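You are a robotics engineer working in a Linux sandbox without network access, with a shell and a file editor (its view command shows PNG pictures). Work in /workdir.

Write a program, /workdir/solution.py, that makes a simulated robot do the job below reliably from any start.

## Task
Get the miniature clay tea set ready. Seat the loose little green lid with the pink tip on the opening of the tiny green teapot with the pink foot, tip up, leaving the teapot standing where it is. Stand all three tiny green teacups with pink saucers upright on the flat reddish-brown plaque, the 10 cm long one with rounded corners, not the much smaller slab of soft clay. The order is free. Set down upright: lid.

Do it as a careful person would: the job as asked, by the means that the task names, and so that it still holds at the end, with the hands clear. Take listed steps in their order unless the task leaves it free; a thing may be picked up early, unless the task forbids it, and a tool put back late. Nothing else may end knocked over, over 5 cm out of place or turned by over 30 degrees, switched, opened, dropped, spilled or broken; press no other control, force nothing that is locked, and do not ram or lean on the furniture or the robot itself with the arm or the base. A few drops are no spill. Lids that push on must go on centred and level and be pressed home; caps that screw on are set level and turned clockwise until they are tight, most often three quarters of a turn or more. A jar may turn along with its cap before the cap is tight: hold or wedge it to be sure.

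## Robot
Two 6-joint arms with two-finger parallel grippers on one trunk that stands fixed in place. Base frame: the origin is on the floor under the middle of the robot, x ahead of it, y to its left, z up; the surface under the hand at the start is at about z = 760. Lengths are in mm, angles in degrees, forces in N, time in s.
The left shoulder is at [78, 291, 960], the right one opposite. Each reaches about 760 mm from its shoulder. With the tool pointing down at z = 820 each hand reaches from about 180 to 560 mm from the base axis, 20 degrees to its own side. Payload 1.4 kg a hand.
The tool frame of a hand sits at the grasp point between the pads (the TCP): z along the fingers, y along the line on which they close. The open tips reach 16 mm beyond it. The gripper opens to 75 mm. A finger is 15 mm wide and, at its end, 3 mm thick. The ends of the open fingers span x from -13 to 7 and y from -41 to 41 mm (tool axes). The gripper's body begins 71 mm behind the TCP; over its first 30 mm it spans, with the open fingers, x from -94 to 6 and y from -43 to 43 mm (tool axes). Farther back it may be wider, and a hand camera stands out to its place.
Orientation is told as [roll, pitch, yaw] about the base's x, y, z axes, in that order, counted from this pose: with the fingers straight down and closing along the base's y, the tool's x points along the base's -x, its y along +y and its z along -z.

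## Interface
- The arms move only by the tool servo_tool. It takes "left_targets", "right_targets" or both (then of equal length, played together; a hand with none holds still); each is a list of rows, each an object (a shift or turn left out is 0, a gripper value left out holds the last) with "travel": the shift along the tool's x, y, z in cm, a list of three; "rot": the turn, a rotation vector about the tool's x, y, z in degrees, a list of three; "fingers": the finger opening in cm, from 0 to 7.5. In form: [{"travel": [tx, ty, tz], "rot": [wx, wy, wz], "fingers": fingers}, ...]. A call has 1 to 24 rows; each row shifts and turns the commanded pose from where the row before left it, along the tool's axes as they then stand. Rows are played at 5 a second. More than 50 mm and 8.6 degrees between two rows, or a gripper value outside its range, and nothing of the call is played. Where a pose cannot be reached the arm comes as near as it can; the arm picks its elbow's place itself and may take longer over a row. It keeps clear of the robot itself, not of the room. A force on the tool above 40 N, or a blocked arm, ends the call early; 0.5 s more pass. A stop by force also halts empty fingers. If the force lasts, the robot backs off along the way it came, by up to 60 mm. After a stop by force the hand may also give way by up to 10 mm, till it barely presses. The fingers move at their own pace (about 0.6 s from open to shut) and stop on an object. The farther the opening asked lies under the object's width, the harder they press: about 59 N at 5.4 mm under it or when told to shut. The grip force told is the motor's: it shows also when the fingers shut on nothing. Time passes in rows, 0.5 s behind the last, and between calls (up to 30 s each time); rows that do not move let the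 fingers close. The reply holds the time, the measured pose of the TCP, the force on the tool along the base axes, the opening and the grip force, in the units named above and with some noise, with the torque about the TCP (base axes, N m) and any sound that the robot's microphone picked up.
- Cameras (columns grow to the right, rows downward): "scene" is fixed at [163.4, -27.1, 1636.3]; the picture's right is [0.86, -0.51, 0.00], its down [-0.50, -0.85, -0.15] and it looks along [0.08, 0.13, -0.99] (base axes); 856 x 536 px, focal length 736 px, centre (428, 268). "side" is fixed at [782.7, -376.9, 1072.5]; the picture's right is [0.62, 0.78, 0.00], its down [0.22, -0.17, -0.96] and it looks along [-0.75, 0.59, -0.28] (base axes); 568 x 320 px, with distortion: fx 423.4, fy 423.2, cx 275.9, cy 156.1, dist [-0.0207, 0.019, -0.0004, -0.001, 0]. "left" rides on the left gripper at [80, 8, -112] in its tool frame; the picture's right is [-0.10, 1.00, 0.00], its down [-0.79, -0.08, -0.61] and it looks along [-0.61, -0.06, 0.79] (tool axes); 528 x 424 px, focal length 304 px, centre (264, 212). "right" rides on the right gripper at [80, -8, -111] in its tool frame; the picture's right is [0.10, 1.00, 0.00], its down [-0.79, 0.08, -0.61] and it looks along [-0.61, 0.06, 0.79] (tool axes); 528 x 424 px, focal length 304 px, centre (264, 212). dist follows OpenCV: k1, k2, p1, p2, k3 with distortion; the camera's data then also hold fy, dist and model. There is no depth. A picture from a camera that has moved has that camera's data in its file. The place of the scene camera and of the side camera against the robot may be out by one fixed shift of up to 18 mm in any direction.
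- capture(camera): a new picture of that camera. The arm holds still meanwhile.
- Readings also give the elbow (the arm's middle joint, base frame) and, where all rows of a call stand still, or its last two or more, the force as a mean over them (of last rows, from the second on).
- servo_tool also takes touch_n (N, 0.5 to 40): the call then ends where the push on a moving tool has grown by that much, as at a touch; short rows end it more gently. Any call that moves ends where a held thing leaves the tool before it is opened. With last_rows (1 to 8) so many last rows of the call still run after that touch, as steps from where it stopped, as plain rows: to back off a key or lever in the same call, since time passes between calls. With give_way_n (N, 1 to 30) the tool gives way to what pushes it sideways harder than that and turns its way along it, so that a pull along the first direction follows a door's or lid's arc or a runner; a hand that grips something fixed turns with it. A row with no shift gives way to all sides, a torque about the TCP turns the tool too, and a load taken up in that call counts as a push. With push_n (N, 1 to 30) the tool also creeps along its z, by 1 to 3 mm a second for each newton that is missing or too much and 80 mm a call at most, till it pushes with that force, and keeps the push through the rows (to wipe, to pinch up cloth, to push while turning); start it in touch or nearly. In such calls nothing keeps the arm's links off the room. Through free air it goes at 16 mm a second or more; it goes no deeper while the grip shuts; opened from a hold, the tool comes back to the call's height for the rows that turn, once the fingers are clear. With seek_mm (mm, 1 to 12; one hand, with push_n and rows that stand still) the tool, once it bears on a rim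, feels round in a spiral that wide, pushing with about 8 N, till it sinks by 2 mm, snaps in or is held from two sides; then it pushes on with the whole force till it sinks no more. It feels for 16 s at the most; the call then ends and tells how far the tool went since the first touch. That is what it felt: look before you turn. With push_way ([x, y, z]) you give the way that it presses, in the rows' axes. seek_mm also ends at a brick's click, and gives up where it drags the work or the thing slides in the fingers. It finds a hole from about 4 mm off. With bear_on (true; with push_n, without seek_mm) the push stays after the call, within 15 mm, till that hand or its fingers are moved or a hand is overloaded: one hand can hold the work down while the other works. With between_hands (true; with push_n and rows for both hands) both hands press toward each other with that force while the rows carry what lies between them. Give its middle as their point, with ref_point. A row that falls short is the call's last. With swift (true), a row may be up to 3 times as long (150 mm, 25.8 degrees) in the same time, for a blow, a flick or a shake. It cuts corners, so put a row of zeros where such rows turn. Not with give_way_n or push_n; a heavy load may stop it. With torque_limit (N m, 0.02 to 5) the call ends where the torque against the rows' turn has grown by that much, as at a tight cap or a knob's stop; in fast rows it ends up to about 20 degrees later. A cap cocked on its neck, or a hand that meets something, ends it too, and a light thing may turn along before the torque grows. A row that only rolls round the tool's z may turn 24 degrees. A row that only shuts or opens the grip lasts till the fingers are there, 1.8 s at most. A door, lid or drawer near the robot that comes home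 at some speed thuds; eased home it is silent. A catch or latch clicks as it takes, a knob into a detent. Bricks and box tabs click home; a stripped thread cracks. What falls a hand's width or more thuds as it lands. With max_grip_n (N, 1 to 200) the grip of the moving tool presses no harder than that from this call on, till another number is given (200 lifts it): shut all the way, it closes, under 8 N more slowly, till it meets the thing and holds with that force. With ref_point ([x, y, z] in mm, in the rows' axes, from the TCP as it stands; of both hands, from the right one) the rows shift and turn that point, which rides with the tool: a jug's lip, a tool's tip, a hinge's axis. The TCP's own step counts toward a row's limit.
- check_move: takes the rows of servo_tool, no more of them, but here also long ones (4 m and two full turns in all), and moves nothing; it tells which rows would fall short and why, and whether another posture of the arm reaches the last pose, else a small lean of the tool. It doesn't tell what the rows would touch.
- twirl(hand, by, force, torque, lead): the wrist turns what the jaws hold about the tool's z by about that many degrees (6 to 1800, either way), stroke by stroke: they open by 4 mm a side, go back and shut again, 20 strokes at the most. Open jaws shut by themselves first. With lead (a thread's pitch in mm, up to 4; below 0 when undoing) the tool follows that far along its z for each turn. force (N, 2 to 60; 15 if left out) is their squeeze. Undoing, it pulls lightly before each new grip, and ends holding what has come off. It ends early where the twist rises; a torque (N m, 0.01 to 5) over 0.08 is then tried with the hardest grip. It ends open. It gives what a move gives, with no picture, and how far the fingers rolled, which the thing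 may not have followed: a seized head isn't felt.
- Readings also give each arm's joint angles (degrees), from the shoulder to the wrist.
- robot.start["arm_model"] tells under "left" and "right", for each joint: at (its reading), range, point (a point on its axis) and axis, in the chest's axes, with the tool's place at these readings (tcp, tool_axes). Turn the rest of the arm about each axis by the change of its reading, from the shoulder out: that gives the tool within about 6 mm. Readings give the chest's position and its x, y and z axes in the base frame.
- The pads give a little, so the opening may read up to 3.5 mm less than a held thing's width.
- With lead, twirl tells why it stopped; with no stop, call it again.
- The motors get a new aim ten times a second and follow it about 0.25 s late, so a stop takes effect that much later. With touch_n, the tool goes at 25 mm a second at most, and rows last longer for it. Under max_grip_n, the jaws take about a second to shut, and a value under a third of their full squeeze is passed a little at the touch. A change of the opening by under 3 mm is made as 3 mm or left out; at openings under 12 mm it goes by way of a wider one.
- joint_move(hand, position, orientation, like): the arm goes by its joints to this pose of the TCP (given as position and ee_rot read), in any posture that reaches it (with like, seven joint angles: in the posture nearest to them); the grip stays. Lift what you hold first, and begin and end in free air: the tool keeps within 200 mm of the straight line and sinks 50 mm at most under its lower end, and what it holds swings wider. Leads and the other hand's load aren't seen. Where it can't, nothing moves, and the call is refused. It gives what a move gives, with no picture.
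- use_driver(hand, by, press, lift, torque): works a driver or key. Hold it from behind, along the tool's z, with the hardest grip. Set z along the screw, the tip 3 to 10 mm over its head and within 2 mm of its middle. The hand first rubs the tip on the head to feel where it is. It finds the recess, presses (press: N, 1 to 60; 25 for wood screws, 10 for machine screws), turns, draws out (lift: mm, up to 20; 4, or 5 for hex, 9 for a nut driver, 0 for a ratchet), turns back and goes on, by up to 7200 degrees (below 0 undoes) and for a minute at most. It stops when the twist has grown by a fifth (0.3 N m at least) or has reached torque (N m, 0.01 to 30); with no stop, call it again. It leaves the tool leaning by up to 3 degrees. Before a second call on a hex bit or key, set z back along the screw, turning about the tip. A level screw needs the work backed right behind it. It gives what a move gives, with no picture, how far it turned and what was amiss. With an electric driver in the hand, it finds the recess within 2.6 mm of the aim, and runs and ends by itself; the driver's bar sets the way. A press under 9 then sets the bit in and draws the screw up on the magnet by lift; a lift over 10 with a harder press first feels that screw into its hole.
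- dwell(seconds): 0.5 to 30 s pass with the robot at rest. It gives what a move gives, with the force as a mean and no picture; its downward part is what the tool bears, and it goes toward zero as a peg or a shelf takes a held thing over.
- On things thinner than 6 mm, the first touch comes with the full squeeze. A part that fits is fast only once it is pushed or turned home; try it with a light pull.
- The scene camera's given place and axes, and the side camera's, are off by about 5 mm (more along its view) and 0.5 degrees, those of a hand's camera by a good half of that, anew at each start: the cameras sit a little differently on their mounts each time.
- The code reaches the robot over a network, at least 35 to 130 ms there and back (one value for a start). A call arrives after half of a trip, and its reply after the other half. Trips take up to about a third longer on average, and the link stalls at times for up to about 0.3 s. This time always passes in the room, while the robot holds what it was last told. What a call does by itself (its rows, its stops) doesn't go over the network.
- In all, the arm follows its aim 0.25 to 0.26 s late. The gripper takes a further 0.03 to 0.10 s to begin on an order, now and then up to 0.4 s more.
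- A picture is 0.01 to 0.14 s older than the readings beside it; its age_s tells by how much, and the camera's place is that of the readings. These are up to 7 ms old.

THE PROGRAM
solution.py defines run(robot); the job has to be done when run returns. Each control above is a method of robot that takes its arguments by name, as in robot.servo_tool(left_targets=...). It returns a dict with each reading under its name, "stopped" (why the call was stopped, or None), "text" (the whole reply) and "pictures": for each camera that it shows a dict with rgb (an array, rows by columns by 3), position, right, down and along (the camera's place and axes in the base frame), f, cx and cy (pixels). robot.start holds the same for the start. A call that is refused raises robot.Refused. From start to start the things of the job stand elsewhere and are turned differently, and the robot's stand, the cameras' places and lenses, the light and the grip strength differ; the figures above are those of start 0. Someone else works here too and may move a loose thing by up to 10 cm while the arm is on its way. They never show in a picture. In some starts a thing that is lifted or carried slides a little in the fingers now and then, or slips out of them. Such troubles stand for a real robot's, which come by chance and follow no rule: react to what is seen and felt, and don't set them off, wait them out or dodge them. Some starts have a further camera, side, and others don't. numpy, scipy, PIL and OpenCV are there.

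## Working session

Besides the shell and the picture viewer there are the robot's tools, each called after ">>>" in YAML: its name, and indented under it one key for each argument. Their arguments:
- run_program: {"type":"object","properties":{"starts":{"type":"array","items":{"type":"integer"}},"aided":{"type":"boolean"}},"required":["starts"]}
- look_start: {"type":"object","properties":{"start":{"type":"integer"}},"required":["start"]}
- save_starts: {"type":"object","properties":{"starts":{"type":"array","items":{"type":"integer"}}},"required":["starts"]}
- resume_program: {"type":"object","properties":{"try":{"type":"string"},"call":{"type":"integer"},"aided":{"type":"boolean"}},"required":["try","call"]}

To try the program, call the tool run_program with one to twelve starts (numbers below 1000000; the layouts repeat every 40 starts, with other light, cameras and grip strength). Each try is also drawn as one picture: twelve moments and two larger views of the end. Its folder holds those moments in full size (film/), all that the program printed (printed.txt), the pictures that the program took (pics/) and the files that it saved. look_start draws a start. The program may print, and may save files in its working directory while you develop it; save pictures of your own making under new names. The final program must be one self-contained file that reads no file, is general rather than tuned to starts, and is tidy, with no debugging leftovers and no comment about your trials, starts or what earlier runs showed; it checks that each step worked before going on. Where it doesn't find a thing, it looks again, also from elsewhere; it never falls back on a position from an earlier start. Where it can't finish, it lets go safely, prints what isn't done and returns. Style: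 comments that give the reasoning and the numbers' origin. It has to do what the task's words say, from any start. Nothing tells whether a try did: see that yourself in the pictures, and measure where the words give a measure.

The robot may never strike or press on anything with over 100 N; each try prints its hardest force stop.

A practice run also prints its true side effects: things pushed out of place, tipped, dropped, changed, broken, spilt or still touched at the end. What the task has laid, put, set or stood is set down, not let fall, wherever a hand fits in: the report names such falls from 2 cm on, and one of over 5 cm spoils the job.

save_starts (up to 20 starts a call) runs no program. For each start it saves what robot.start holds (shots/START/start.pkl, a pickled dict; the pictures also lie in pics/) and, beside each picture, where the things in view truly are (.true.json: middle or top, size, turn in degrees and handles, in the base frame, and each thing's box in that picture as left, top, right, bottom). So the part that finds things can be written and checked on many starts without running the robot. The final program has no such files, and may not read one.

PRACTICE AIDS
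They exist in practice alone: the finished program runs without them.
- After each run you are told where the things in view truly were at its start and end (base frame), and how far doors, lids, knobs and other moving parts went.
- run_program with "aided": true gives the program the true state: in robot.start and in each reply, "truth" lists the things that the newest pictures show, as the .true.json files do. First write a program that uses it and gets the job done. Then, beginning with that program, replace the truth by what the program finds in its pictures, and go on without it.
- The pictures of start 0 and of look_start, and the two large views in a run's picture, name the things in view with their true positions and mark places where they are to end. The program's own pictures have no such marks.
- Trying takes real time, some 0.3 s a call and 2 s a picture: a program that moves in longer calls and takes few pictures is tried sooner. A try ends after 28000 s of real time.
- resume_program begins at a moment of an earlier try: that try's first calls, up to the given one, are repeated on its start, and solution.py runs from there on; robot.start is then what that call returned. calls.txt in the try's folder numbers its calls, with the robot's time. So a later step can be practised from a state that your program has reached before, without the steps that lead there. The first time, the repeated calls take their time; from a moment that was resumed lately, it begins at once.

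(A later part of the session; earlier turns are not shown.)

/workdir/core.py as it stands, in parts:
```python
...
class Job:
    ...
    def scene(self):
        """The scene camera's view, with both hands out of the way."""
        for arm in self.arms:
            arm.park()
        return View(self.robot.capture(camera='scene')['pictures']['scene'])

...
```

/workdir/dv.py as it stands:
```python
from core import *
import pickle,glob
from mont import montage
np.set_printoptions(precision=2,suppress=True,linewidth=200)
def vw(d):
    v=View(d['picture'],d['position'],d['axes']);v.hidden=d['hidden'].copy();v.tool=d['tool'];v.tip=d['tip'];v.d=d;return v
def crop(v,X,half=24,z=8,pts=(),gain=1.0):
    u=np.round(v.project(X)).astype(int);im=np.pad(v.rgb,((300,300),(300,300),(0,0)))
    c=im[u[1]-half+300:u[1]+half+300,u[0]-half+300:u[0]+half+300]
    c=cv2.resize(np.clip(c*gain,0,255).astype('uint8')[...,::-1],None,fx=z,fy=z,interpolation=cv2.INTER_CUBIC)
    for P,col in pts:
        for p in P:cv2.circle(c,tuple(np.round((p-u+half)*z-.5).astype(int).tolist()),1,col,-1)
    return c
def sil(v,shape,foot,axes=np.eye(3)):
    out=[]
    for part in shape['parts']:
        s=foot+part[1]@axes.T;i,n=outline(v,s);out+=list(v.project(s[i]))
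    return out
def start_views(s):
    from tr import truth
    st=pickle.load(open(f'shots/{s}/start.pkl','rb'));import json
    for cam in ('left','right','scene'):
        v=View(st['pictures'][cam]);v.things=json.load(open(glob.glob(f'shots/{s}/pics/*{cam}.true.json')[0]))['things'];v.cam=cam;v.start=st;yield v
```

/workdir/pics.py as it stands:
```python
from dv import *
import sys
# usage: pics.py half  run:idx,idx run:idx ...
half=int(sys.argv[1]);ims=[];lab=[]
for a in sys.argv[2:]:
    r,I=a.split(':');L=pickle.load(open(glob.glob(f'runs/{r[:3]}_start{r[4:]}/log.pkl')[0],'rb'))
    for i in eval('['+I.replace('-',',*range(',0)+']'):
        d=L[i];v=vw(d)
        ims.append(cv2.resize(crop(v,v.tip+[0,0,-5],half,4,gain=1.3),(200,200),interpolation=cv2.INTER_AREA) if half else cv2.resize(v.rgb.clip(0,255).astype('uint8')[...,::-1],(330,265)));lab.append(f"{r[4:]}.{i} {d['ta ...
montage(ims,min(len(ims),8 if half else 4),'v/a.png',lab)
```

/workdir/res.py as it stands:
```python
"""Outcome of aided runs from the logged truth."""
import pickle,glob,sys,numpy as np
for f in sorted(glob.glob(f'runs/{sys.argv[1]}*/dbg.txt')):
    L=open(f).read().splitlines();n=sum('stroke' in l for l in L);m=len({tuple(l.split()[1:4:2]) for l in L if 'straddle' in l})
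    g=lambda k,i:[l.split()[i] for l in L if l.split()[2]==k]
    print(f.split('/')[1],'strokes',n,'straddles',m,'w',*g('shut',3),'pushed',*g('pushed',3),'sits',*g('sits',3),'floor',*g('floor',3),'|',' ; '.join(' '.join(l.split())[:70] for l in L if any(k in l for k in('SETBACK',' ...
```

>>> run_program:
  starts: [60,61,63,64,66,67,69,71,72,74,76,77]
  aided: true

```text
start 60: the program ran to its end; ended at 294 s after 211 calls; force stops 0; side effects: none; picture: runs/033_start60/film.png
truly, at the start (base frame, mm): clay teapot lid middle [364.0, 189.0, 766.0], turned 106.0 degrees; clay teapot middle [438.0, 307.0, 771.0], turned 39.0 degrees; clay teacup with pressed-on saucer middle [487.0, -73.0, 770.0], turned -68.0 degrees; clay base plaque top [330.0, 100.0, 766.0], turned -90.0 degrees; clay teacup with pressed-on saucer middle [465.0, -36.0, 769.0], turned -128.0 degrees; clay teacup with pressed-on saucer middle [462.0, -4.0, 769.0], turned -78.0 degrees; small wooden tray middle [465.0, -35.0, 764.0], turned -90.0 degrees; clay plate middle [457.0, -168.0, 769.0], turned -90.0 degrees; clay plate middle [457.0, -202.0, 769.0], turned -90.0 degrees; clay cooking stove middle [493.0, -162.0, 774.0], turned -82.0 degrees; clay base plaque middle [330.0, 100.0, 763.0], turned -90.0 degrees; clay flatbread middle [459.0, -240.0, 769.0], turned -90.0 degrees; clay griddle middle [497.0, -210.0, 770.0], turned -110.0 degrees; clay lemon middle [459.0, -276.0, 773.0], turned -90.0 degrees; orange clay figurine middle [462.0, 117.0, 779.0], turned -90.0 degrees; clay water well middle [557.0, -167.0, 793.0], turned -80.0 degrees
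truly, at the end (base frame, mm): clay teapot lid middle [436.0, 306.0, 786.0], turned 151.0 degrees; clay teapot middle [438.0, 307.0, 771.0], turned 39.0 degrees; clay teacup with pressed-on saucer middle [347.0, 104.0, 772.0], turned 39.0 degrees; clay base plaque top [330.0, 100.0, 766.0], turned -90.0 degrees; clay teacup with pressed-on saucer middle [325.0, 74.0, 771.0], turned -120.0 degrees; clay teacup with pressed-on saucer middle [328.0, 130.0, 771.0], turned -102.0 degrees; banding wheel plate middle [290.0, -530.0, 814.0], turned to -0.0 degrees (shut 0.0, open 360.0); clay plum middle [459.0, -310.0, 773.0], turned -40.0 degrees; clay lemon middle [459.0, -276.0, 773.0], turned -90.0 degrees; clay pail middle [501.0, -322.0, 777.0], turned -90.0 degrees; clay flatbread middle [459.0, -240.0, 769.0], turned -90.0 degrees; clay cooking pot middle [499.0, -286.0, 774.0], turned -90.0 degrees; banding wheel middle [290.0, -530.0, 778.0], turned -90.0 degrees; clay water pitcher middle [503.0, -252.0, 776.0], turned -90.0 degrees; clay plate middle [457.0, -202.0, 769.0], turned -90.0 degrees; clay charpai cot middle [557.0, -306.0, 778.0], turned -98.0 degrees
truly, parts that move: banding wheel plate turns from 0 (shut) to 360 (open) degrees: -0 at the start, -0 to -0 on the way, -0 at the end; clay house door turns from 0 (shut) to 100 (open) degrees: 38 at the start, 38 to 38 on the way, 38 at the end
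lid True cups True
54 pictures; the pot is no longer there

start 61: the program ran to its end; ended at 262 s after 200 calls; force stops 0; side effects: none; picture: runs/033_start61/film.png
truly, at the start (base frame, mm): clay teapot lid middle [351.0, 154.0, 766.0], turned -54.0 degrees; clay teapot middle [421.0, 143.0, 771.0], turned -179.0 degrees; clay teacup with pressed-on saucer middle [464.0, -129.0, 770.0], turned -140.0 degrees; clay base plaque top [330.0, 50.0, 766.0], turned -90.0 degrees; clay teacup with pressed-on saucer middle [465.0, -86.0, 769.0], turned -128.0 degrees; clay teacup with pressed-on saucer middle [481.0, -46.0, 769.0], turned -12.0 degrees; orange clay figurine middle [462.0, 67.0, 779.0], turned -90.0 degrees; clay plate middle [457.0, -218.0, 769.0], turned -90.0 degrees; clay base plaque middle [330.0, 50.0, 763.0], turned -90.0 degrees; clay plate middle [457.0, -252.0, 769.0], turned -90.0 degrees; clay ox middle [489.0, 73.0, 787.0], turned -90.0 degrees; clay cooking stove middle [493.0, -212.0, 774.0], turned -82.0 degrees; clay flatbread middle [459.0, -290.0, 769.0], turned -90.0 degrees; clay watermelon half middle [533.0, 74.0, 800.0], turned -90.0 degrees; clay watermelon half middle [530.0, 64.0, 800.0], turned -90.0 degrees; small wooden tray middle [465.0, -85.0, 764.0], turned -90.0 degrees
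truly, at the end (base frame, mm): clay teapot lid middle [423.0, 143.0, 786.0], turned -30.0 degrees; clay teapot middle [421.0, 143.0, 771.0], turned -179.0 degrees; clay teacup with pressed-on saucer middle [327.0, 25.0, 772.0], turned -166.0 degrees; clay base plaque top [330.0, 50.0, 766.0], turned -90.0 degrees; clay teacup with pressed-on saucer middle [345.0, 48.0, 771.0], turned -98.0 degrees; clay teacup with pressed-on saucer middle [325.0, 83.0, 771.0], turned 73.0 degrees; clay plum middle [459.0, -360.0, 773.0], turned -40.0 degrees; clay lemon middle [459.0, -326.0, 773.0], turned -90.0 degrees; clay flatbread middle [459.0, -290.0, 769.0], turned -90.0 degrees; clay plate middle [457.0, -252.0, 769.0], turned -90.0 degrees; clay cooking pot middle [499.0, -336.0, 774.0], turned -90.0 degrees; clay pail middle [501.0, -372.0, 777.0], turned -90.0 degrees; clay water pitcher middle [503.0, -302.0, 776.0], turned -90.0 degrees; banding wheel plate middle [290.0, -580.0, 814.0], turned to -0.0 degrees (shut 0.0, open 360.0); clay plate middle [457.0, -218.0, 769.0], turned -90.0 degrees; clay griddle middle [497.0, -260.0, 770.0], turned -110.0 degrees
truly, parts that move: banding wheel plate turns from 0 (shut) to 360 (open) degrees: -0 at the start, -0 to -0 on the way, -0 at the end
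lid True cups True
53 pictures;

start 63: the program ran to its end; ended at 337 s after 226 calls; force stops 0; side effects: none; picture: runs/033_start63/film.png
truly, at the start (base frame, mm): clay teapot lid middle [367.0, 152.0, 766.0], turned 93.0 degrees; clay teapot middle [503.0, 110.0, 771.0], turned 39.0 degrees; clay teacup with pressed-on saucer middle [524.0, -175.0, 770.0], turned -141.0 degrees; clay base plaque top [380.0, 0.0, 766.0], turned -90.0 degrees; clay teacup with pressed-on saucer middle [515.0, -136.0, 769.0], turned -128.0 degrees; clay teacup with pressed-on saucer middle [518.0, -95.0, 769.0], turned 65.0 degrees; clay base plaque middle [380.0, 0.0, 763.0], turned -90.0 degrees; orange clay figurine middle [512.0, 17.0, 779.0], turned -90.0 degrees; clay ox middle [539.0, 23.0, 787.0], turned -90.0 degrees; clay watermelon half middle [583.0, 24.0, 800.0], turned -90.0 degrees; clay watermelon half middle [580.0, 14.0, 800.0], turned -90.0 degrees; clay watermelon middle [584.0, 2.0, 804.0], turned -90.0 degrees; small wooden tray middle [515.0, -135.0, 764.0], turned -90.0 degrees; clay strawberry middle [598.0, 21.0, 801.0], turned -90.0 degrees; clay plate middle [507.0, -268.0, 769.0], turned -90.0 degrees; clay fruit cart middle [596.0, 11.0, 780.0], turned -90.0 degrees
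truly, at the end (base frame, mm): clay teapot lid middle [500.0, 109.0, 786.0], turned -146.0 degrees; clay teapot middle [502.0, 110.0, 771.0], turned 39.0 degrees; clay teacup with pressed-on saucer middle [366.0, 27.0, 772.0], turned -150.0 degrees; clay base plaque top [380.0, 0.0, 766.0], turned -90.0 degrees; clay teacup with pressed-on saucer middle [387.0, 1.0, 771.0], turned -119.0 degrees; clay teacup with pressed-on saucer middle [369.0, -24.0, 771.0], turned 63.0 degrees; clay flatbread middle [509.0, -340.0, 769.0], turned -90.0 degrees; clay plate middle [507.0, -302.0, 769.0], turned -90.0 degrees; clay plate middle [507.0, -268.0, 769.0], turned -90.0 degrees; clay cooking pot middle [549.0, -386.0, 774.0], turned -90.0 degrees; clay water pitcher middle [553.0, -352.0, 776.0], turned -90.0 degrees; clay griddle middle [547.0, -310.0, 770.0], turned -110.0 degrees; clay pail middle [551.0, -422.0, 777.0], turned -90.0 degrees; clay cooking stove middle [543.0, -262.0, 774.0], turned -82.0 degrees; display board middle [565.0, -340.0, 764.0], turned -90.0 degrees; banding wheel plate middle [340.0, -630.0, 814.0], turned to -0.0 degrees (shut 0.0, open 360.0)
truly, parts that move: banding wheel plate turns from 0 (shut) to 360 (open) degrees: -0 at the start, -0 to -0 on the way, -0 at the end; clay house door turns from 0 (shut) to 100 (open) degrees: 38 at the start, 38 to 38 on the way, 38 at the end
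lid True cups True
58 pictures;

start 64: the program ran to its end; ended at 302 s after 209 calls; force stops 0; side effects: none; picture: runs/033_start64/film.png
truly, at the start (base frame, mm): clay teapot lid middle [350.0, 67.0, 766.0], turned 38.0 degrees; clay teapot middle [437.0, 243.0, 771.0], turned -36.0 degrees; clay teacup with pressed-on saucer middle [412.0, -118.0, 770.0], turned -70.0 degrees; clay base plaque top [280.0, 50.0, 766.0], turned -90.0 degrees; clay teacup with pressed-on saucer middle [415.0, -86.0, 769.0], turned -128.0 degrees; clay teacup with pressed-on saucer middle [396.0, -42.0, 769.0], turned -129.0 degrees; small wooden tray middle [415.0, -85.0, 764.0], turned -90.0 degrees; orange clay figurine middle [412.0, 67.0, 779.0], turned -90.0 degrees; clay plate middle [407.0, -218.0, 769.0], turned -90.0 degrees; clay ox middle [439.0, 73.0, 787.0], turned -90.0 degrees; clay cooking stove middle [443.0, -212.0, 774.0], turned -82.0 degrees; clay base plaque middle [280.0, 50.0, 763.0], turned -90.0 degrees; clay watermelon half middle [483.0, 74.0, 800.0], turned -90.0 degrees; clay plate middle [407.0, -252.0, 769.0], turned -90.0 degrees; clay watermelon half middle [480.0, 64.0, 800.0], turned -90.0 degrees; clay strawberry middle [498.0, 71.0, 801.0], turned -90.0 degrees
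truly, at the end (base frame, mm): clay teapot lid middle [436.0, 243.0, 786.0], turned 92.0 degrees; clay teapot middle [437.0, 242.0, 771.0], turned -36.0 degrees; clay teacup with pressed-on saucer middle [292.0, 47.0, 772.0], turned -100.0 degrees; clay base plaque top [280.0, 50.0, 766.0], turned -90.0 degrees; clay teacup with pressed-on saucer middle [272.0, 75.0, 771.0], turned -121.0 degrees; clay teacup with pressed-on saucer middle [273.0, 20.0, 771.0], turned -152.0 degrees; clay plum middle [409.0, -360.0, 773.0], turned -40.0 degrees; clay lemon middle [409.0, -326.0, 773.0], turned -90.0 degrees; clay flatbread middle [409.0, -290.0, 769.0], turned -90.0 degrees; clay pail middle [451.0, -372.0, 777.0], turned -90.0 degrees; clay cooking pot middle [449.0, -336.0, 774.0], turned -90.0 degrees; clay water pitcher middle [453.0, -302.0, 776.0], turned -90.0 degrees; clay plate middle [407.0, -252.0, 769.0], turned -90.0 degrees; clay griddle middle [447.0, -260.0, 770.0], turned -110.0 degrees; display board middle [465.0, -290.0, 764.0], turned -90.0 degrees; clay plate middle [407.0, -218.0, 769.0], turned -90.0 degrees
truly, parts that move: clay house door turns from 0 (shut) to 100 (open) degrees: 38 at the start, 38 to 38 on the way, 38 at the end
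lid True cups True
52 pictures;

start 66: the program ran to its end; ended at 299 s after 209 calls; force stops 0; side effects: none; picture: runs/033_start66/film.png
truly, at the start (base frame, mm): clay teapot lid middle [372.0, 136.0, 766.0], turned 115.0 degrees; clay teapot middle [554.0, 208.0, 771.0], turned -12.0 degrees; clay teacup with pressed-on saucer middle [492.0, -174.0, 770.0], turned 139.0 degrees; clay base plaque top [380.0, 0.0, 766.0], turned -90.0 degrees; clay teacup with pressed-on saucer middle [515.0, -136.0, 769.0], turned -128.0 degrees; clay teacup with pressed-on saucer middle [535.0, -96.0, 769.0], turned 92.0 degrees; clay base plaque middle [380.0, 0.0, 763.0], turned -90.0 degrees; orange clay figurine middle [512.0, 17.0, 779.0], turned -90.0 degrees; clay ox middle [539.0, 23.0, 787.0], turned -90.0 degrees; clay watermelon half middle [583.0, 24.0, 800.0], turned -90.0 degrees; clay watermelon half middle [580.0, 14.0, 800.0], turned -90.0 degrees; small wooden tray middle [515.0, -135.0, 764.0], turned -90.0 degrees; clay watermelon middle [584.0, 2.0, 804.0], turned -90.0 degrees; clay plate middle [507.0, -268.0, 769.0], turned -90.0 degrees; clay strawberry middle [598.0, 21.0, 801.0], turned -90.0 degrees; clay fruit cart middle [596.0, 11.0, 780.0], turned -90.0 degrees
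truly, at the end (base frame, mm): clay teapot lid middle [552.0, 209.0, 786.0], turned 71.0 degrees; clay teapot middle [554.0, 209.0, 771.0], turned -12.0 degrees; clay teacup with pressed-on saucer middle [377.0, 29.0, 772.0], turned -148.0 degrees; clay base plaque top [380.0, 0.0, 766.0], turned -90.0 degrees; clay teacup with pressed-on saucer middle [375.0, -28.0, 771.0], turned -112.0 degrees; clay teacup with pressed-on saucer middle [394.0, 2.0, 771.0], turned 68.0 degrees; clay flatbread middle [509.0, -340.0, 769.0], turned -90.0 degrees; clay plum middle [509.0, -410.0, 773.0], turned -40.0 degrees; clay plate middle [507.0, -302.0, 769.0], turned -90.0 degrees; clay plate middle [507.0, -268.0, 769.0], turned -90.0 degrees; clay cooking pot middle [549.0, -386.0, 774.0], turned -90.0 degrees; clay water pitcher middle [553.0, -352.0, 776.0], turned -90.0 degrees; clay griddle middle [547.0, -310.0, 770.0], turned -110.0 degrees; clay cooking stove middle [543.0, -262.0, 774.0], turned -82.0 degrees; display board middle [565.0, -340.0, 764.0], turned -90.0 degrees; banding wheel plate middle [340.0, -630.0, 814.0], turned to -0.0 degrees (shut 0.0, open 360.0)
truly, parts that move: banding wheel plate turns from 0 (shut) to 360 (open) degrees: -0 at the start, -0 to -0 on the way, -0 at the end; clay house door turns from 0 (shut) to 100 (open) degrees: 38 at the start, 38 to 38 on the way, 38 at the end
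lid True cups True
55 pictures;

start 67: the program ran to its end; ended at 277 s after 196 calls; force stops 0; side effects: none; picture: runs/033_start67/film.png
truly, at the start (base frame, mm): clay teapot lid middle [404.0, 202.0, 766.0], turned -33.0 degrees; clay teapot middle [485.0, 294.0, 771.0], turned 146.0 degrees; clay teacup with pressed-on saucer middle [472.0, -80.0, 770.0], turned -99.0 degrees; clay base plaque top [330.0, 100.0, 766.0], turned -90.0 degrees; clay teacup with pressed-on saucer middle [465.0, -36.0, 769.0], turned -128.0 degrees; clay teacup with pressed-on saucer middle [489.0, -1.0, 769.0], turned -80.0 degrees; clay base plaque middle [330.0, 100.0, 763.0], turned -90.0 degrees; small wooden tray middle [465.0, -35.0, 764.0], turned -90.0 degrees; clay plate middle [457.0, -168.0, 769.0], turned -90.0 degrees; orange clay figurine middle [462.0, 117.0, 779.0], turned -90.0 degrees; clay plate middle [457.0, -202.0, 769.0], turned -90.0 degrees; clay cooking stove middle [493.0, -162.0, 774.0], turned -82.0 degrees; clay ox middle [490.0, 123.0, 787.0], turned -90.0 degrees; clay flatbread middle [459.0, -240.0, 769.0], turned -90.0 degrees; clay watermelon middle [534.0, 102.0, 804.0], turned -90.0 degrees; clay watermelon half middle [530.0, 114.0, 800.0], turned -90.0 degrees
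truly, at the end (base frame, mm): clay teapot lid middle [488.0, 294.0, 786.0], turned -24.0 degrees; clay teapot middle [485.0, 295.0, 771.0], turned 146.0 degrees; clay teacup with pressed-on saucer middle [337.0, 98.0, 772.0], turned -120.0 degrees; clay base plaque top [330.0, 100.0, 766.0], turned -90.0 degrees; clay teacup with pressed-on saucer middle [320.0, 74.0, 771.0], turned -111.0 degrees; clay teacup with pressed-on saucer middle [323.0, 127.0, 771.0], turned -90.0 degrees; banding wheel plate middle [290.0, -530.0, 814.0], turned to -0.0 degrees (shut 0.0, open 360.0); clay lemon middle [459.0, -276.0, 773.0], turned -90.0 degrees; clay pail middle [501.0, -322.0, 777.0], turned -90.0 degrees; banding wheel middle [290.0, -530.0, 778.0], turned -90.0 degrees; clay flatbread middle [459.0, -240.0, 769.0], turned -90.0 degrees; clay cooking pot middle [499.0, -286.0, 774.0], turned -90.0 degrees; clay water pitcher middle [503.0, -252.0, 776.0], turned -90.0 degrees; clay plate middle [457.0, -202.0, 769.0], turned -90.0 degrees; clay charpai cot middle [557.0, -306.0, 778.0], turned -98.0 degrees; display board middle [515.0, -240.0, 764.0], turned -90.0 degrees
truly, parts that move: banding wheel plate turns from 0 (shut) to 360 (open) degrees: -0 at the start, -0 to -0 on the way, -0 at the end; clay house door turns from 0 (shut) to 100 (open) degrees: 38 at the start, 38 to 38 on the way, 38 at the end
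lid True cups True
50 pictures;

start 69: the program ran to its end; ended at 251 s after 184 calls; force stops 0; side effects: none; picture: runs/033_start69/film.png
truly, at the start (base frame, mm): clay teapot lid middle [292.0, 235.0, 766.0], turned 66.0 degrees; clay teapot middle [496.0, 281.0, 771.0], turned 81.0 degrees; clay teacup with pressed-on saucer middle [410.0, -77.0, 770.0], turned -120.0 degrees; clay base plaque top [280.0, 100.0, 766.0], turned -90.0 degrees; clay teacup with pressed-on saucer middle [415.0, -36.0, 769.0], turned -128.0 degrees; clay teacup with pressed-on saucer middle [412.0, -4.0, 769.0], turned -78.0 degrees; clay base plaque middle [280.0, 100.0, 763.0], turned -90.0 degrees; small wooden tray middle [415.0, -35.0, 764.0], turned -90.0 degrees; orange clay figurine middle [412.0, 117.0, 779.0], turned -90.0 degrees; clay plate middle [407.0, -168.0, 769.0], turned -90.0 degrees; clay ox middle [440.0, 123.0, 787.0], turned -90.0 degrees; clay plate middle [407.0, -202.0, 769.0], turned -90.0 degrees; clay cooking stove middle [443.0, -162.0, 774.0], turned -82.0 degrees; clay watermelon half middle [483.0, 124.0, 800.0], turned -90.0 degrees; clay watermelon half middle [480.0, 114.0, 800.0], turned -90.0 degrees; clay watermelon middle [484.0, 102.0, 804.0], turned -90.0 degrees
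truly, at the end (base frame, mm): clay teapot lid middle [497.0, 279.0, 786.0], turned 75.0 degrees; clay teapot middle [497.0, 281.0, 771.0], turned 81.0 degrees; clay teacup with pressed-on saucer middle [265.0, 128.0, 772.0], turned -135.0 degrees; clay base plaque top [280.0, 100.0, 766.0], turned -90.0 degrees; clay teacup with pressed-on saucer middle [294.0, 100.0, 771.0], turned -72.0 degrees; clay teacup with pressed-on saucer middle [279.0, 73.0, 771.0], turned -71.0 degrees; clay plum middle [409.0, -310.0, 773.0], turned -40.0 degrees; clay lemon middle [409.0, -276.0, 773.0], turned -90.0 degrees; clay cooking pot middle [449.0, -286.0, 774.0], turned -90.0 degrees; banding wheel plate middle [240.0, -530.0, 814.0], turned to -0.0 degrees (shut 0.0, open 360.0); clay flatbread middle [409.0, -240.0, 769.0], turned -90.0 degrees; clay water pitcher middle [453.0, -252.0, 776.0], turned -90.0 degrees; clay charpai cot middle [507.0, -306.0, 778.0], turned -98.0 degrees; clay plate middle [407.0, -202.0, 769.0], turned -90.0 degrees; display board middle [465.0, -240.0, 764.0], turned -90.0 degrees; clay tree middle [513.0, -228.0, 803.0], turned -60.0 degrees
truly, parts that move: banding wheel plate turns from 0 (shut) to 360 (open) degrees: -0 at the start, -0 to -0 on the way, -0 at the end; clay house door turns from 0 (shut) to 100 (open) degrees: 38 at the start, 38 to 38 on the way, 38 at the end
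lid True cups True
47 pictures;

start 71: the program ran to its end; ended at 283 s after 198 calls; force stops 0; side effects: none; picture: runs/033_start71/film.png
truly, at the start (base frame, mm): clay teapot lid middle [369.0, 259.0, 766.0], turned -23.0 degrees; clay teapot middle [508.0, 245.0, 771.0], turned 145.0 degrees; clay teacup with pressed-on saucer middle [534.0, -130.0, 770.0], turned -107.0 degrees; clay base plaque top [380.0, 50.0, 766.0], turned -90.0 degrees; clay teacup with pressed-on saucer middle [515.0, -86.0, 769.0], turned -128.0 degrees; clay teacup with pressed-on saucer middle [512.0, -54.0, 769.0], turned -78.0 degrees; clay base plaque middle [380.0, 50.0, 763.0], turned -90.0 degrees; small wooden tray middle [515.0, -85.0, 764.0], turned -90.0 degrees; orange clay figurine middle [512.0, 67.0, 779.0], turned -90.0 degrees; clay plate middle [507.0, -218.0, 769.0], turned -90.0 degrees; clay ox middle [539.0, 73.0, 787.0], turned -90.0 degrees; clay plate middle [507.0, -252.0, 769.0], turned -90.0 degrees; clay cooking stove middle [543.0, -212.0, 774.0], turned -82.0 degrees; clay watermelon middle [584.0, 52.0, 804.0], turned -90.0 degrees; clay watermelon half middle [580.0, 64.0, 800.0], turned -90.0 degrees; clay watermelon half middle [583.0, 74.0, 800.0], turned -90.0 degrees
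truly, at the end (base frame, mm): clay teapot lid middle [511.0, 245.0, 786.0], turned -27.0 degrees; clay teapot middle [508.0, 246.0, 771.0], turned 145.0 degrees; clay teacup with pressed-on saucer middle [392.0, 53.0, 772.0], turned -111.0 degrees; clay base plaque top [380.0, 50.0, 766.0], turned -90.0 degrees; clay teacup with pressed-on saucer middle [373.0, 25.0, 771.0], turned -112.0 degrees; clay teacup with pressed-on saucer middle [372.0, 79.0, 771.0], turned -108.0 degrees; clay plum middle [509.0, -360.0, 773.0], turned -40.0 degrees; banding wheel plate middle [340.0, -580.0, 814.0], turned to -0.0 degrees (shut 0.0, open 360.0); clay flatbread middle [509.0, -290.0, 769.0], turned -90.0 degrees; clay plate middle [507.0, -252.0, 769.0], turned -90.0 degrees; clay cooking pot middle [549.0, -336.0, 774.0], turned -90.0 degrees; clay pail middle [551.0, -372.0, 777.0], turned -90.0 degrees; banding wheel middle [340.0, -580.0, 778.0], turned -90.0 degrees; clay water pitcher middle [553.0, -302.0, 776.0], turned -90.0 degrees; clay plate middle [507.0, -218.0, 769.0], turned -90.0 degrees; clay griddle middle [547.0, -260.0, 770.0], turned -110.0 degrees
truly, parts that move: banding wheel plate turns from 0 (shut) to 360 (open) degrees: -0 at the start, -0 to -0 on the way, -0 at the end; clay house door turns from 0 (shut) to 100 (open) degrees: 38 at the start, 38 to 38 on the way, 38 at the end
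lid True cups True
50 pictures;

start 72: the program ran to its end; ended at 262 s after 194 calls; force stops 0; side effects: none; picture: runs/033_start72/film.png
truly, at the start (base frame, mm): clay teapot lid middle [331.0, 292.0, 766.0], turned 44.0 degrees; clay teapot middle [434.0, 211.0, 771.0], turned -72.0 degrees; clay teacup with pressed-on saucer middle [480.0, -118.0, 770.0], turned -173.0 degrees; clay base plaque top [330.0, 50.0, 766.0], turned -90.0 degrees; clay teacup with pressed-on saucer middle [465.0, -86.0, 769.0], turned -128.0 degrees; clay teacup with pressed-on saucer middle [449.0, -50.0, 769.0], turned 5.0 degrees; clay base plaque middle [330.0, 50.0, 763.0], turned -90.0 degrees; orange clay figurine middle [462.0, 67.0, 779.0], turned -90.0 degrees; small wooden tray middle [465.0, -85.0, 764.0], turned -90.0 degrees; clay ox middle [489.0, 73.0, 787.0], turned -90.0 degrees; clay watermelon half middle [533.0, 74.0, 800.0], turned -90.0 degrees; clay watermelon half middle [530.0, 64.0, 800.0], turned -90.0 degrees; clay plate middle [457.0, -218.0, 769.0], turned -90.0 degrees; clay watermelon middle [534.0, 52.0, 804.0], turned -90.0 degrees; clay strawberry middle [548.0, 71.0, 801.0], turned -90.0 degrees; clay fruit cart middle [546.0, 61.0, 780.0], turned -90.0 degrees
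truly, at the end (base frame, mm): clay teapot lid middle [433.0, 214.0, 786.0], turned 35.0 degrees; clay teapot middle [434.0, 212.0, 771.0], turned -72.0 degrees; clay teacup with pressed-on saucer middle [322.0, 25.0, 772.0], turned -124.0 degrees; clay base plaque top [330.0, 50.0, 766.0], turned -90.0 degrees; clay teacup with pressed-on saucer middle [345.0, 51.0, 771.0], turned -89.0 degrees; clay teacup with pressed-on saucer middle [330.0, 82.0, 771.0], turned 50.0 degrees; clay plum middle [459.0, -360.0, 773.0], turned -40.0 degrees; clay lemon middle [459.0, -326.0, 773.0], turned -90.0 degrees; clay flatbread middle [459.0, -290.0, 769.0], turned -90.0 degrees; clay cooking pot middle [499.0, -336.0, 774.0], turned -90.0 degrees; clay plate middle [457.0, -252.0, 769.0], turned -90.0 degrees; clay water pitcher middle [503.0, -302.0, 776.0], turned -90.0 degrees; banding wheel plate middle [290.0, -580.0, 814.0], turned to -0.0 degrees (shut 0.0, open 360.0); clay plate middle [457.0, -218.0, 769.0], turned -90.0 degrees; clay griddle middle [497.0, -260.0, 770.0], turned -110.0 degrees; display board middle [515.0, -290.0, 764.0], turned -90.0 degrees
truly, parts that move: banding wheel plate turns from 0 (shut) to 360 (open) degrees: -0 at the start, -0 to -0 on the way, -0 at the end; clay house door turns from 0 (shut) to 100 (open) degrees: 38 at the start, 38 to 38 on the way, 38 at the end
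lid True cups True
48 pictures;

start 74: the program ran to its end; ended at 260 s after 188 calls; force stops 0; side effects: none; picture: runs/033_start74/film.png
truly, at the start (base frame, mm): clay teapot lid middle [398.0, 156.0, 766.0], turned -13.0 degrees; clay teapot middle [529.0, 201.0, 771.0], turned 47.0 degrees; clay teacup with pressed-on saucer middle [482.0, -177.0, 770.0], turned -41.0 degrees; clay base plaque top [330.0, 0.0, 766.0], turned -90.0 degrees; clay teacup with pressed-on saucer middle [465.0, -136.0, 769.0], turned -128.0 degrees; clay teacup with pressed-on saucer middle [478.0, -98.0, 769.0], turned -145.0 degrees; clay base plaque middle [330.0, 0.0, 763.0], turned -90.0 degrees; small wooden tray middle [465.0, -135.0, 764.0], turned -90.0 degrees; clay plate middle [457.0, -268.0, 769.0], turned -90.0 degrees; orange clay figurine middle [462.0, 17.0, 779.0], turned -90.0 degrees; clay cooking stove middle [493.0, -262.0, 774.0], turned -82.0 degrees; clay plate middle [457.0, -302.0, 769.0], turned -90.0 degrees; clay ox middle [489.0, 23.0, 787.0], turned -90.0 degrees; clay watermelon middle [534.0, 2.0, 804.0], turned -90.0 degrees; clay watermelon half middle [530.0, 14.0, 800.0], turned -90.0 degrees; clay flatbread middle [459.0, -340.0, 769.0], turned -90.0 degrees
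truly, at the end (base frame, mm): clay teapot lid middle [527.0, 200.0, 786.0], turned 11.0 degrees; clay teapot middle [529.0, 201.0, 771.0], turned 48.0 degrees; clay teacup with pressed-on saucer middle [328.0, 29.0, 772.0], turned 64.0 degrees; clay base plaque top [330.0, 0.0, 766.0], turned -90.0 degrees; clay teacup with pressed-on saucer middle [325.0, -28.0, 771.0], turned -144.0 degrees; clay teacup with pressed-on saucer middle [345.0, 0.0, 771.0], turned -139.0 degrees; clay flatbread middle [459.0, -340.0, 769.0], turned -90.0 degrees; clay plum middle [459.0, -410.0, 773.0], turned -40.0 degrees; clay plate middle [457.0, -302.0, 769.0], turned -90.0 degrees; clay plate middle [457.0, -268.0, 769.0], turned -90.0 degrees; clay water pitcher middle [503.0, -352.0, 776.0], turned -90.0 degrees; clay cooking pot middle [499.0, -386.0, 774.0], turned -90.0 degrees; clay griddle middle [497.0, -310.0, 770.0], turned -110.0 degrees; clay pail middle [501.0, -422.0, 777.0], turned -90.0 degrees; clay cooking stove middle [493.0, -262.0, 774.0], turned -82.0 degrees; display board middle [515.0, -340.0, 764.0], turned -90.0 degrees
truly, parts that move: clay house door turns from 0 (shut) to 100 (open) degrees: 38 at the start, 38 to 38 on the way, 38 at the end
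lid True cups True
49 pictures;

start 76: the program ran to its end; ended at 282 s after 200 calls; force stops 0; side effects: none; picture: runs/033_start76/film.png
truly, at the start (base frame, mm): clay teapot lid middle [325.0, 97.0, 766.0], turned 70.0 degrees; clay teapot middle [550.0, 214.0, 771.0], turned -19.0 degrees; clay teacup with pressed-on saucer middle [527.0, -172.0, 770.0], turned -1.0 degrees; clay base plaque top [380.0, 0.0, 766.0], turned -90.0 degrees; clay teacup with pressed-on saucer middle [515.0, -136.0, 769.0], turned -128.0 degrees; clay teacup with pressed-on saucer middle [527.0, -97.0, 769.0], turned 79.0 degrees; clay base plaque middle [380.0, 0.0, 763.0], turned -90.0 degrees; orange clay figurine middle [512.0, 17.0, 779.0], turned -90.0 degrees; clay ox middle [539.0, 23.0, 787.0], turned -90.0 degrees; small wooden tray middle [515.0, -135.0, 764.0], turned -90.0 degrees; clay watermelon half middle [583.0, 24.0, 800.0], turned -90.0 degrees; clay watermelon half middle [580.0, 14.0, 800.0], turned -90.0 degrees; clay watermelon middle [584.0, 2.0, 804.0], turned -90.0 degrees; clay plate middle [507.0, -268.0, 769.0], turned -90.0 degrees; clay strawberry middle [598.0, 21.0, 801.0], turned -90.0 degrees; clay fruit cart middle [596.0, 11.0, 780.0], turned -90.0 degrees
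truly, at the end (base frame, mm): clay teapot lid middle [542.0, 214.0, 786.0], turned -177.0 degrees; clay teapot middle [544.0, 214.0, 771.0], turned -17.0 degrees; clay teacup with pressed-on saucer middle [372.0, 28.0, 772.0], turned 28.0 degrees; clay base plaque top [380.0, 0.0, 766.0], turned -90.0 degrees; clay teacup with pressed-on saucer middle [371.0, -26.0, 771.0], turned -123.0 degrees; clay teacup with pressed-on saucer middle [391.0, 4.0, 771.0], turned 65.0 degrees; clay lemon middle [509.0, -376.0, 773.0], turned -90.0 degrees; clay flatbread middle [509.0, -340.0, 769.0], turned -90.0 degrees; clay plum middle [509.0, -410.0, 773.0], turned -40.0 degrees; clay plate middle [507.0, -302.0, 769.0], turned -90.0 degrees; clay plate middle [507.0, -268.0, 769.0], turned -90.0 degrees; clay cooking pot middle [549.0, -386.0, 774.0], turned -90.0 degrees; clay water pitcher middle [553.0, -352.0, 776.0], turned -90.0 degrees; clay griddle middle [547.0, -310.0, 770.0], turned -110.0 degrees; clay pail middle [551.0, -422.0, 777.0], turned -90.0 degrees; clay cooking stove middle [543.0, -262.0, 774.0], turned -82.0 degrees
truly, parts that move: clay house door turns from 0 (shut) to 100 (open) degrees: 38 at the start, 38 to 38 on the way, 38 at the end
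lid True cups True
50 pictures;

start 77: the program ran to its end; ended at 309 s after 229 calls; force stops 0; side effects: none; picture: runs/033_start77/film.png
truly, at the start (base frame, mm): clay teapot lid middle [402.0, 162.0, 766.0], turned -29.0 degrees; clay teapot middle [481.0, 160.0, 771.0], turned 9.0 degrees; clay teacup with pressed-on saucer middle [451.0, -126.0, 770.0], turned 113.0 degrees; clay base plaque top [330.0, 50.0, 766.0], turned -90.0 degrees; clay teacup with pressed-on saucer middle [465.0, -86.0, 769.0], turned -128.0 degrees; clay teacup with pressed-on saucer middle [482.0, -44.0, 769.0], turned 74.0 degrees; clay plate middle [457.0, -218.0, 769.0], turned -90.0 degrees; orange clay figurine middle [462.0, 67.0, 779.0], turned -90.0 degrees; small wooden tray middle [465.0, -85.0, 764.0], turned -90.0 degrees; clay base plaque middle [330.0, 50.0, 763.0], turned -90.0 degrees; clay ox middle [489.0, 73.0, 787.0], turned -90.0 degrees; clay cooking stove middle [493.0, -212.0, 774.0], turned -82.0 degrees; clay plate middle [457.0, -252.0, 769.0], turned -90.0 degrees; clay watermelon half middle [533.0, 74.0, 800.0], turned -90.0 degrees; clay watermelon half middle [530.0, 64.0, 800.0], turned -90.0 degrees; clay flatbread middle [459.0, -290.0, 769.0], turned -90.0 degrees
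truly, at the end (base frame, mm): clay teapot lid middle [479.0, 160.0, 786.0], turned -52.0 degrees; clay teapot middle [481.0, 160.0, 771.0], turned 9.0 degrees; clay teacup with pressed-on saucer middle [339.0, 52.0, 772.0], turned 55.0 degrees; clay base plaque top [330.0, 50.0, 766.0], turned -90.0 degrees; clay teacup with pressed-on saucer middle [320.0, 21.0, 771.0], turned -129.0 degrees; clay teacup with pressed-on saucer middle [321.0, 78.0, 771.0], turned 60.0 degrees; clay plum middle [459.0, -360.0, 773.0], turned -40.0 degrees; clay lemon middle [459.0, -326.0, 773.0], turned -90.0 degrees; clay flatbread middle [459.0, -290.0, 769.0], turned -90.0 degrees; clay cooking pot middle [499.0, -336.0, 774.0], turned -90.0 degrees; clay plate middle [457.0, -252.0, 769.0], turned -90.0 degrees; clay pail middle [501.0, -372.0, 777.0], turned -90.0 degrees; clay water pitcher middle [503.0, -302.0, 776.0], turned -90.0 degrees; banding wheel plate middle [290.0, -580.0, 814.0], turned to -0.0 degrees (shut 0.0, open 360.0); clay plate middle [457.0, -218.0, 769.0], turned -90.0 degrees; clay griddle middle [497.0, -260.0, 770.0], turned -110.0 degrees
truly, parts that move: clay house door turns from 0 (shut) to 100 (open) degrees: 38 at the start, 38 to 38 on the way, 38 at the end; banding wheel plate turns from 0 (shut) to 360 (open) degrees: -0 at the start, -0 to -0 on the way, -0 at the end
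lid True cups True
56 pictures; the grip is 0.3 mm wide
```

```bash
cd /workdir && python res.py 033 | cut -c1-260; grep -B12 -A6 SETBACK runs/033_start77/dbg.txt | cut -c1-140; grep -B2 -A4 SETBACK runs/033_start60/dbg.txt | cut -c1-140; grep stroke runs/033_start76/dbg.txt; grep stroke runs/033_start66/dbg.txt
```

```text
033_start60 strokes 4 straddles 8 w 10.50 9.40 9.40 9.80 pushed -2.76 sits 0.64 0.68 floor 1.08 1.71 1.27 | 26 99 SETBACK the pot is no longer there
033_start61 strokes 2 straddles 7 w 10.90 9.80 9.20 9.50 pushed -2.37 sits 0.42 0.46 floor 2.08 2.20 3.65 | 
033_start63 strokes 5 straddles 10 w 10.80 9.40 9.30 10.20 pushed -2.76 sits 0.82 0.82 floor -1.40 -0.74 -0.94 | 
033_start64 strokes 2 straddles 12 w 10.80 9.30 9.60 9.60 pushed -2.86 sits 1.06 0.89 floor 0.91 0.75 0.82 | 
033_start66 strokes 3 straddles 10 w 10.70 9.00 9.30 9.90 pushed -2.60 sits 0.37 0.34 floor 2.55 2.90 1.14 | 
033_start67 strokes 2 straddles 8 w 10.70 9.30 10.20 9.70 pushed -2.66 sits 0.61 0.32 floor 0.45 -1.60 -1.78 | 
033_start69 strokes 2 straddles 5 w 11.10 9.70 9.00 10.50 pushed -2.10 sits 0.07 0.07 floor 2.60 2.69 -0.24 | 
033_start71 strokes 2 straddles 9 w 10.80 9.40 9.40 9.80 pushed -2.13 sits 0.99 0.97 floor 0.80 1.12 0.99 | 
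033_start72 strokes 2 straddles 7 w 10.80 10.10 9.80 8.90 pushed -2.17 sits 0.54 0.44 floor 0.31 0.92 0.19 | 
033_start74 strokes 3 straddles 6 w 10.60 9.40 9.70 10.40 pushed -2.13 sits 0.15 0.10 floor 1.26 3.42 4.98 | 
033_start76 strokes 3 straddles 9 w 10.60 9.20 9.40 9.90 pushed -2.40 sits 0.44 0.38 floor 0.15 1.51 -0.14 | 
033_start77 strokes 3 straddles 9 w 10.90 0.30 9.60 9.90 9.90 pushed -2.43 sits 0.33 0.31 floor 0.01 -0.30 -0.17 -0.14 | 31 126 SETBACK the grip is 0.3 mm wide
 24    85 sits 0.33
 25    88 placed 0
 27    96 plan right 0.39 8 37.50 52.50
 27    96 cup [468.81 -88.57 760.  ] 230.00 [ 1.    0.04 -0.  ] -32.28
 28   109 press 4 7.81 13.80
 28   110 floor 0.01
 29   117    raw 0.41
 30   118 straddle 0 [1.43 4.95 6.89] 6.23
 30   122    raw 0.79
 30   122 straddle 1 [-0.25 -1.92  6.01] 6.22
 31   122 straddle 1 [-0.32 -0.87  6.38] 6.51
 31   125 shut 0.30 [-0.92 -1.98  5.61]
 31   126 SETBACK the grip is 0.3 mm wide
 31   133 strays [[475.0, -75.0]]
 32   136 placed 0
 33   139 plan right 0.56 8 37.50 52.50
 33   139 cup [473.27 -85.67 760.  ] 220.00 [ 1.    0.04 -0.  ] -27.49
 34   151 press 4 6.97 13.77
 34   152 floor -0.30
 24    90 stroke 3 [-0.1  0. ] [ 0.04  0.12 -2.76] 7.10 [434.31 305.4  759.39]
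 24    90 pushed -2.76 [ 0.44 -0.06  3.22]
 26    99 SETBACK the pot is no longer there
 26   103 strays [[250.0, 477.0], [312.0, 545.0], [329.0, 540.0], [332.0, 488.0], [339.0, 586.0], [370.0, 503.0], [376.0, 524.0], [438.0, 31
 28   107 sits 0.64
 29   111 placed 0
 31   120 plan right 2.43 12 37.50 45.00
 21    80 stroke 0 [-2.13 -0.57] [-0.2  -0.19 -1.48] 7.84 [547.42 214.85 759.02]
 22    85 stroke 1 [-2.13 -0.57] [1.59 0.06 0.  ] 10.57 [543.4  214.54 759.77]
 23    90 stroke 2 [0.2 0.3] [ 0.82 -0.09 -2.4 ] 7.57 [543.95 214.58 759.77]
 21    78 stroke 0 [ 2.13 -0.57] [ 3.48 -1.75  0.  ] 10.16 [553.88 203.38 762.19]
 22    83 stroke 1 [0. 0.] [-1.41 -0.33 -0.18] 10.82 [553.99 203.65 762.19]
 23    89 stroke 2 [0. 0.] [-0.58 -0.21 -2.6 ] 8.82 [553.92 203.96 762.19]
```

View /workdir/runs/033_start76/film.png

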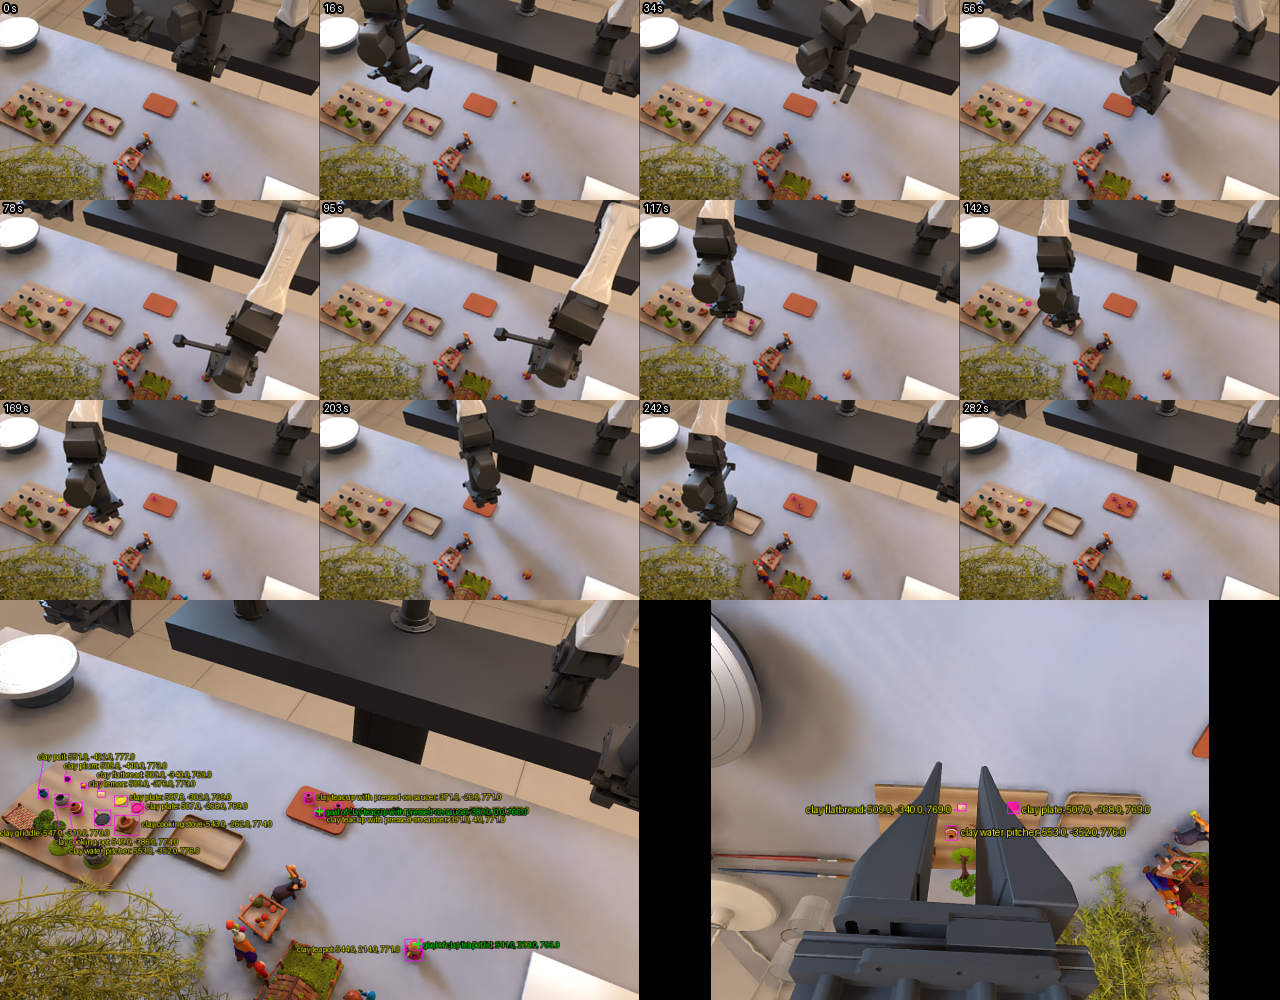

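```bash
cd /workdir && ls runs/033_start76 runs/033_start76/film; python - <<'E'
import cv2
im=cv2.imread('runs/033_start76/film.png');print(im.shape)
c=im[900:990,250:600];cv2.imwrite('v/a.png',cv2.resize(c,None,fx=4,fy=4,interpolation=cv2.INTER_CUBIC))
E
python - <<'E'
import json,glob
for s in (36,0,4):
    t=json.load(open(glob.glob(f'shots/{s}/pics/*scene.true.json')[0]))
    print([k for k in t]); print([x for x in t['things'] if 'teapot' in x['name'] or 'goal' in x['name']])
E
```

```text
runs/033_start76:
calls.txt
dbg.txt
film
film.png
log.pkl
pics
printed.txt
scenes.pkl
solution.py

runs/033_start76/film:
00_0s.png
01_16s.png
02_34s.png
03_56s.png
04_78s.png
05_95s.png
06_117s.png
07_142s.png
08_169s.png
09_203s.png
10_242s.png
11_282s.png
(1000, 1280, 3)
['time_s', 'things']
[{'name': 'clay teapot lid', 'centre': [325.0, 97.0, 766.0], 'size': [12.0, 12.0, 13.0], 'yaw': 70.0, 'tilt': 0, 'foot_top_z': [760.0, 773.0], 'box': [514, 280, 524, 289]}, {'name': 'clay teapot', 'centre': [550.0, 214.0, 771.0], 'size': [34.0, 24.0, 23.0], 'yaw': -19.0, 'tilt': 0, 'foot_top_z': [760.0, 783.0], 'box': [401, 450, 429, 471]}]
['time_s', 'things']
[{'name': 'clay teapot lid', 'centre': [258.0, 226.0, 766.0], 'size': [12.0, 12.0, 13.0], 'yaw': 67.0, 'tilt': 0, 'foot_top_z': [760.0, 773.0], 'box': [385, 148, 395, 158]}, {'name': 'clay teapot', 'centre': [381.0, 160.0, 771.0], 'size': [34.0, 24.0, 23.0], 'yaw': -77.0, 'tilt': 0, 'foot_top_z': [760.0, 783.0], 'box': [498, 145, 517, 158]}]
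['time_s', 'things']
[{'name': 'clay teapot lid', 'centre': [406.0, 313.0, 766.0], 'size': [12.0, 12.0, 13.0], 'yaw': -165.0, 'tilt': 0, 'foot_top_z': [760.0, 773.0]}, {'name': 'clay teapot', 'centre': [563.0, 165.0, 771.0], 'size': [34.0, 24.0, 23.0], 'yaw': -169.0, 'tilt': 0, 'foot_top_z': [760.0, 783.0], 'box': [443, 402, 458, 422]}]
```

View /workdir/v/a.png

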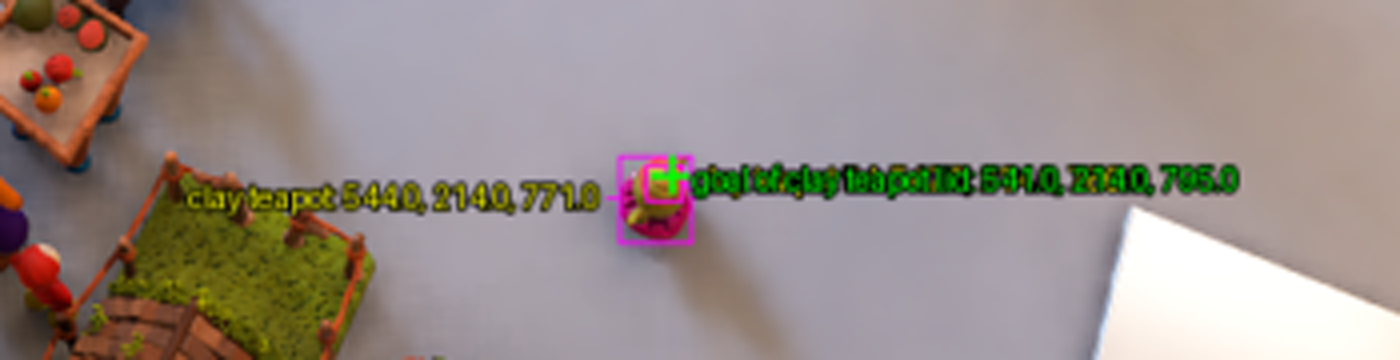

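```bash
cd /workdir && cat > an49.py <<'E'
import pickle,glob,sys,numpy as np
for f in sorted(sum([glob.glob(f'runs/{r}*/log.pkl') for r in sys.argv[1:]],[])):
    L=pickle.load(open(f,'rb'));P=[(i,d['tag'],t['centre']) for i,d in enumerate(L) for t in d['truth'] if t['name']=='clay teapot']
    if not P: continue
    p0=np.array(P[0][2]);o=[];last=p0
    u=(p0-[60,300,0])[:2];r=np.linalg.norm(u);u/=r
    for i,tag,c in P:
        if np.linalg.norm(c-last)>1.5:o.append('%d:%s r%+.0f t%+.0f'%(i,tag[:6],(c-last)[:2]@u,(c-last)[:2]@[-u[1],u[0]]));last=np.array(c)
    print(f[5:16],'reach %.0f'%r,'moved %.1f'%np.linalg.norm(P[-1][2]-p0),o)
E
python an49.py 026 030 031 032 033; python pics.py 0 033_60:24,25,26,27 033_77:28,29,30,32; cp v/a.png v/b.png;  python pics.py 30 033_77:28,29,30,34,35
```

```text
026_start44 reach 521 moved 4.0 ['20:look_p r-4 t-0']
026_start48 reach 330 moved 0.0 []
026_start49 reach 412 moved 0.0 []
026_start51 reach 448 moved 0.0 []
026_start52 reach 468 moved 0.0 []
026_start53 reach 426 moved 1.0 []
026_start56 reach 470 moved 0.0 []
026_start58 reach 445 moved 0.0 []
026_start59 reach 324 moved 0.0 []
026_start70 reach 523 moved 0.0 []
030_start48 reach 330 moved 0.0 []
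030_start53 reach 426 moved 0.0 []
030_start58 reach 445 moved 0.0 []
031_start44 reach 521 moved 7.2 ['50:look_p r-3 t+1', '54:look_p r-4 t-0']
031_start53 reach 426 moved 0.0 []
031_start58 reach 445 moved 2.2 ['128:set_up r+2 t+2']
031_start70 reach 523 moved 1.0 []
032_start44 reach 521 moved 1.0 ['27:observ r-1 t+2']
032_start49 reach 412 moved 3.0 ['42:observ r-2 t-0']
032_start53 reach 426 moved 2.8 ['26:observ r-2 t-1', '43:observ r-1 t+2']
032_start58 reach 445 moved 1.0 []
033_start60 reach 378 moved 0.0 []
033_start61 reach 394 moved 0.0 []
033_start63 reach 482 moved 1.0 []
033_start64 reach 381 moved 1.0 []
033_start66 reach 502 moved 1.0 []
033_start67 reach 425 moved 1.0 []
033_start69 reach 436 moved 1.0 []
033_start71 reach 451 moved 1.0 []
033_start72 reach 384 moved 1.0 []
033_start74 reach 479 moved 0.0 []
033_start76 reach 497 moved 6.0 ['21:look_p r-4 t-1', '23:observ r-2 t-0']
033_start77 reach 444 moved 0.0 []
```

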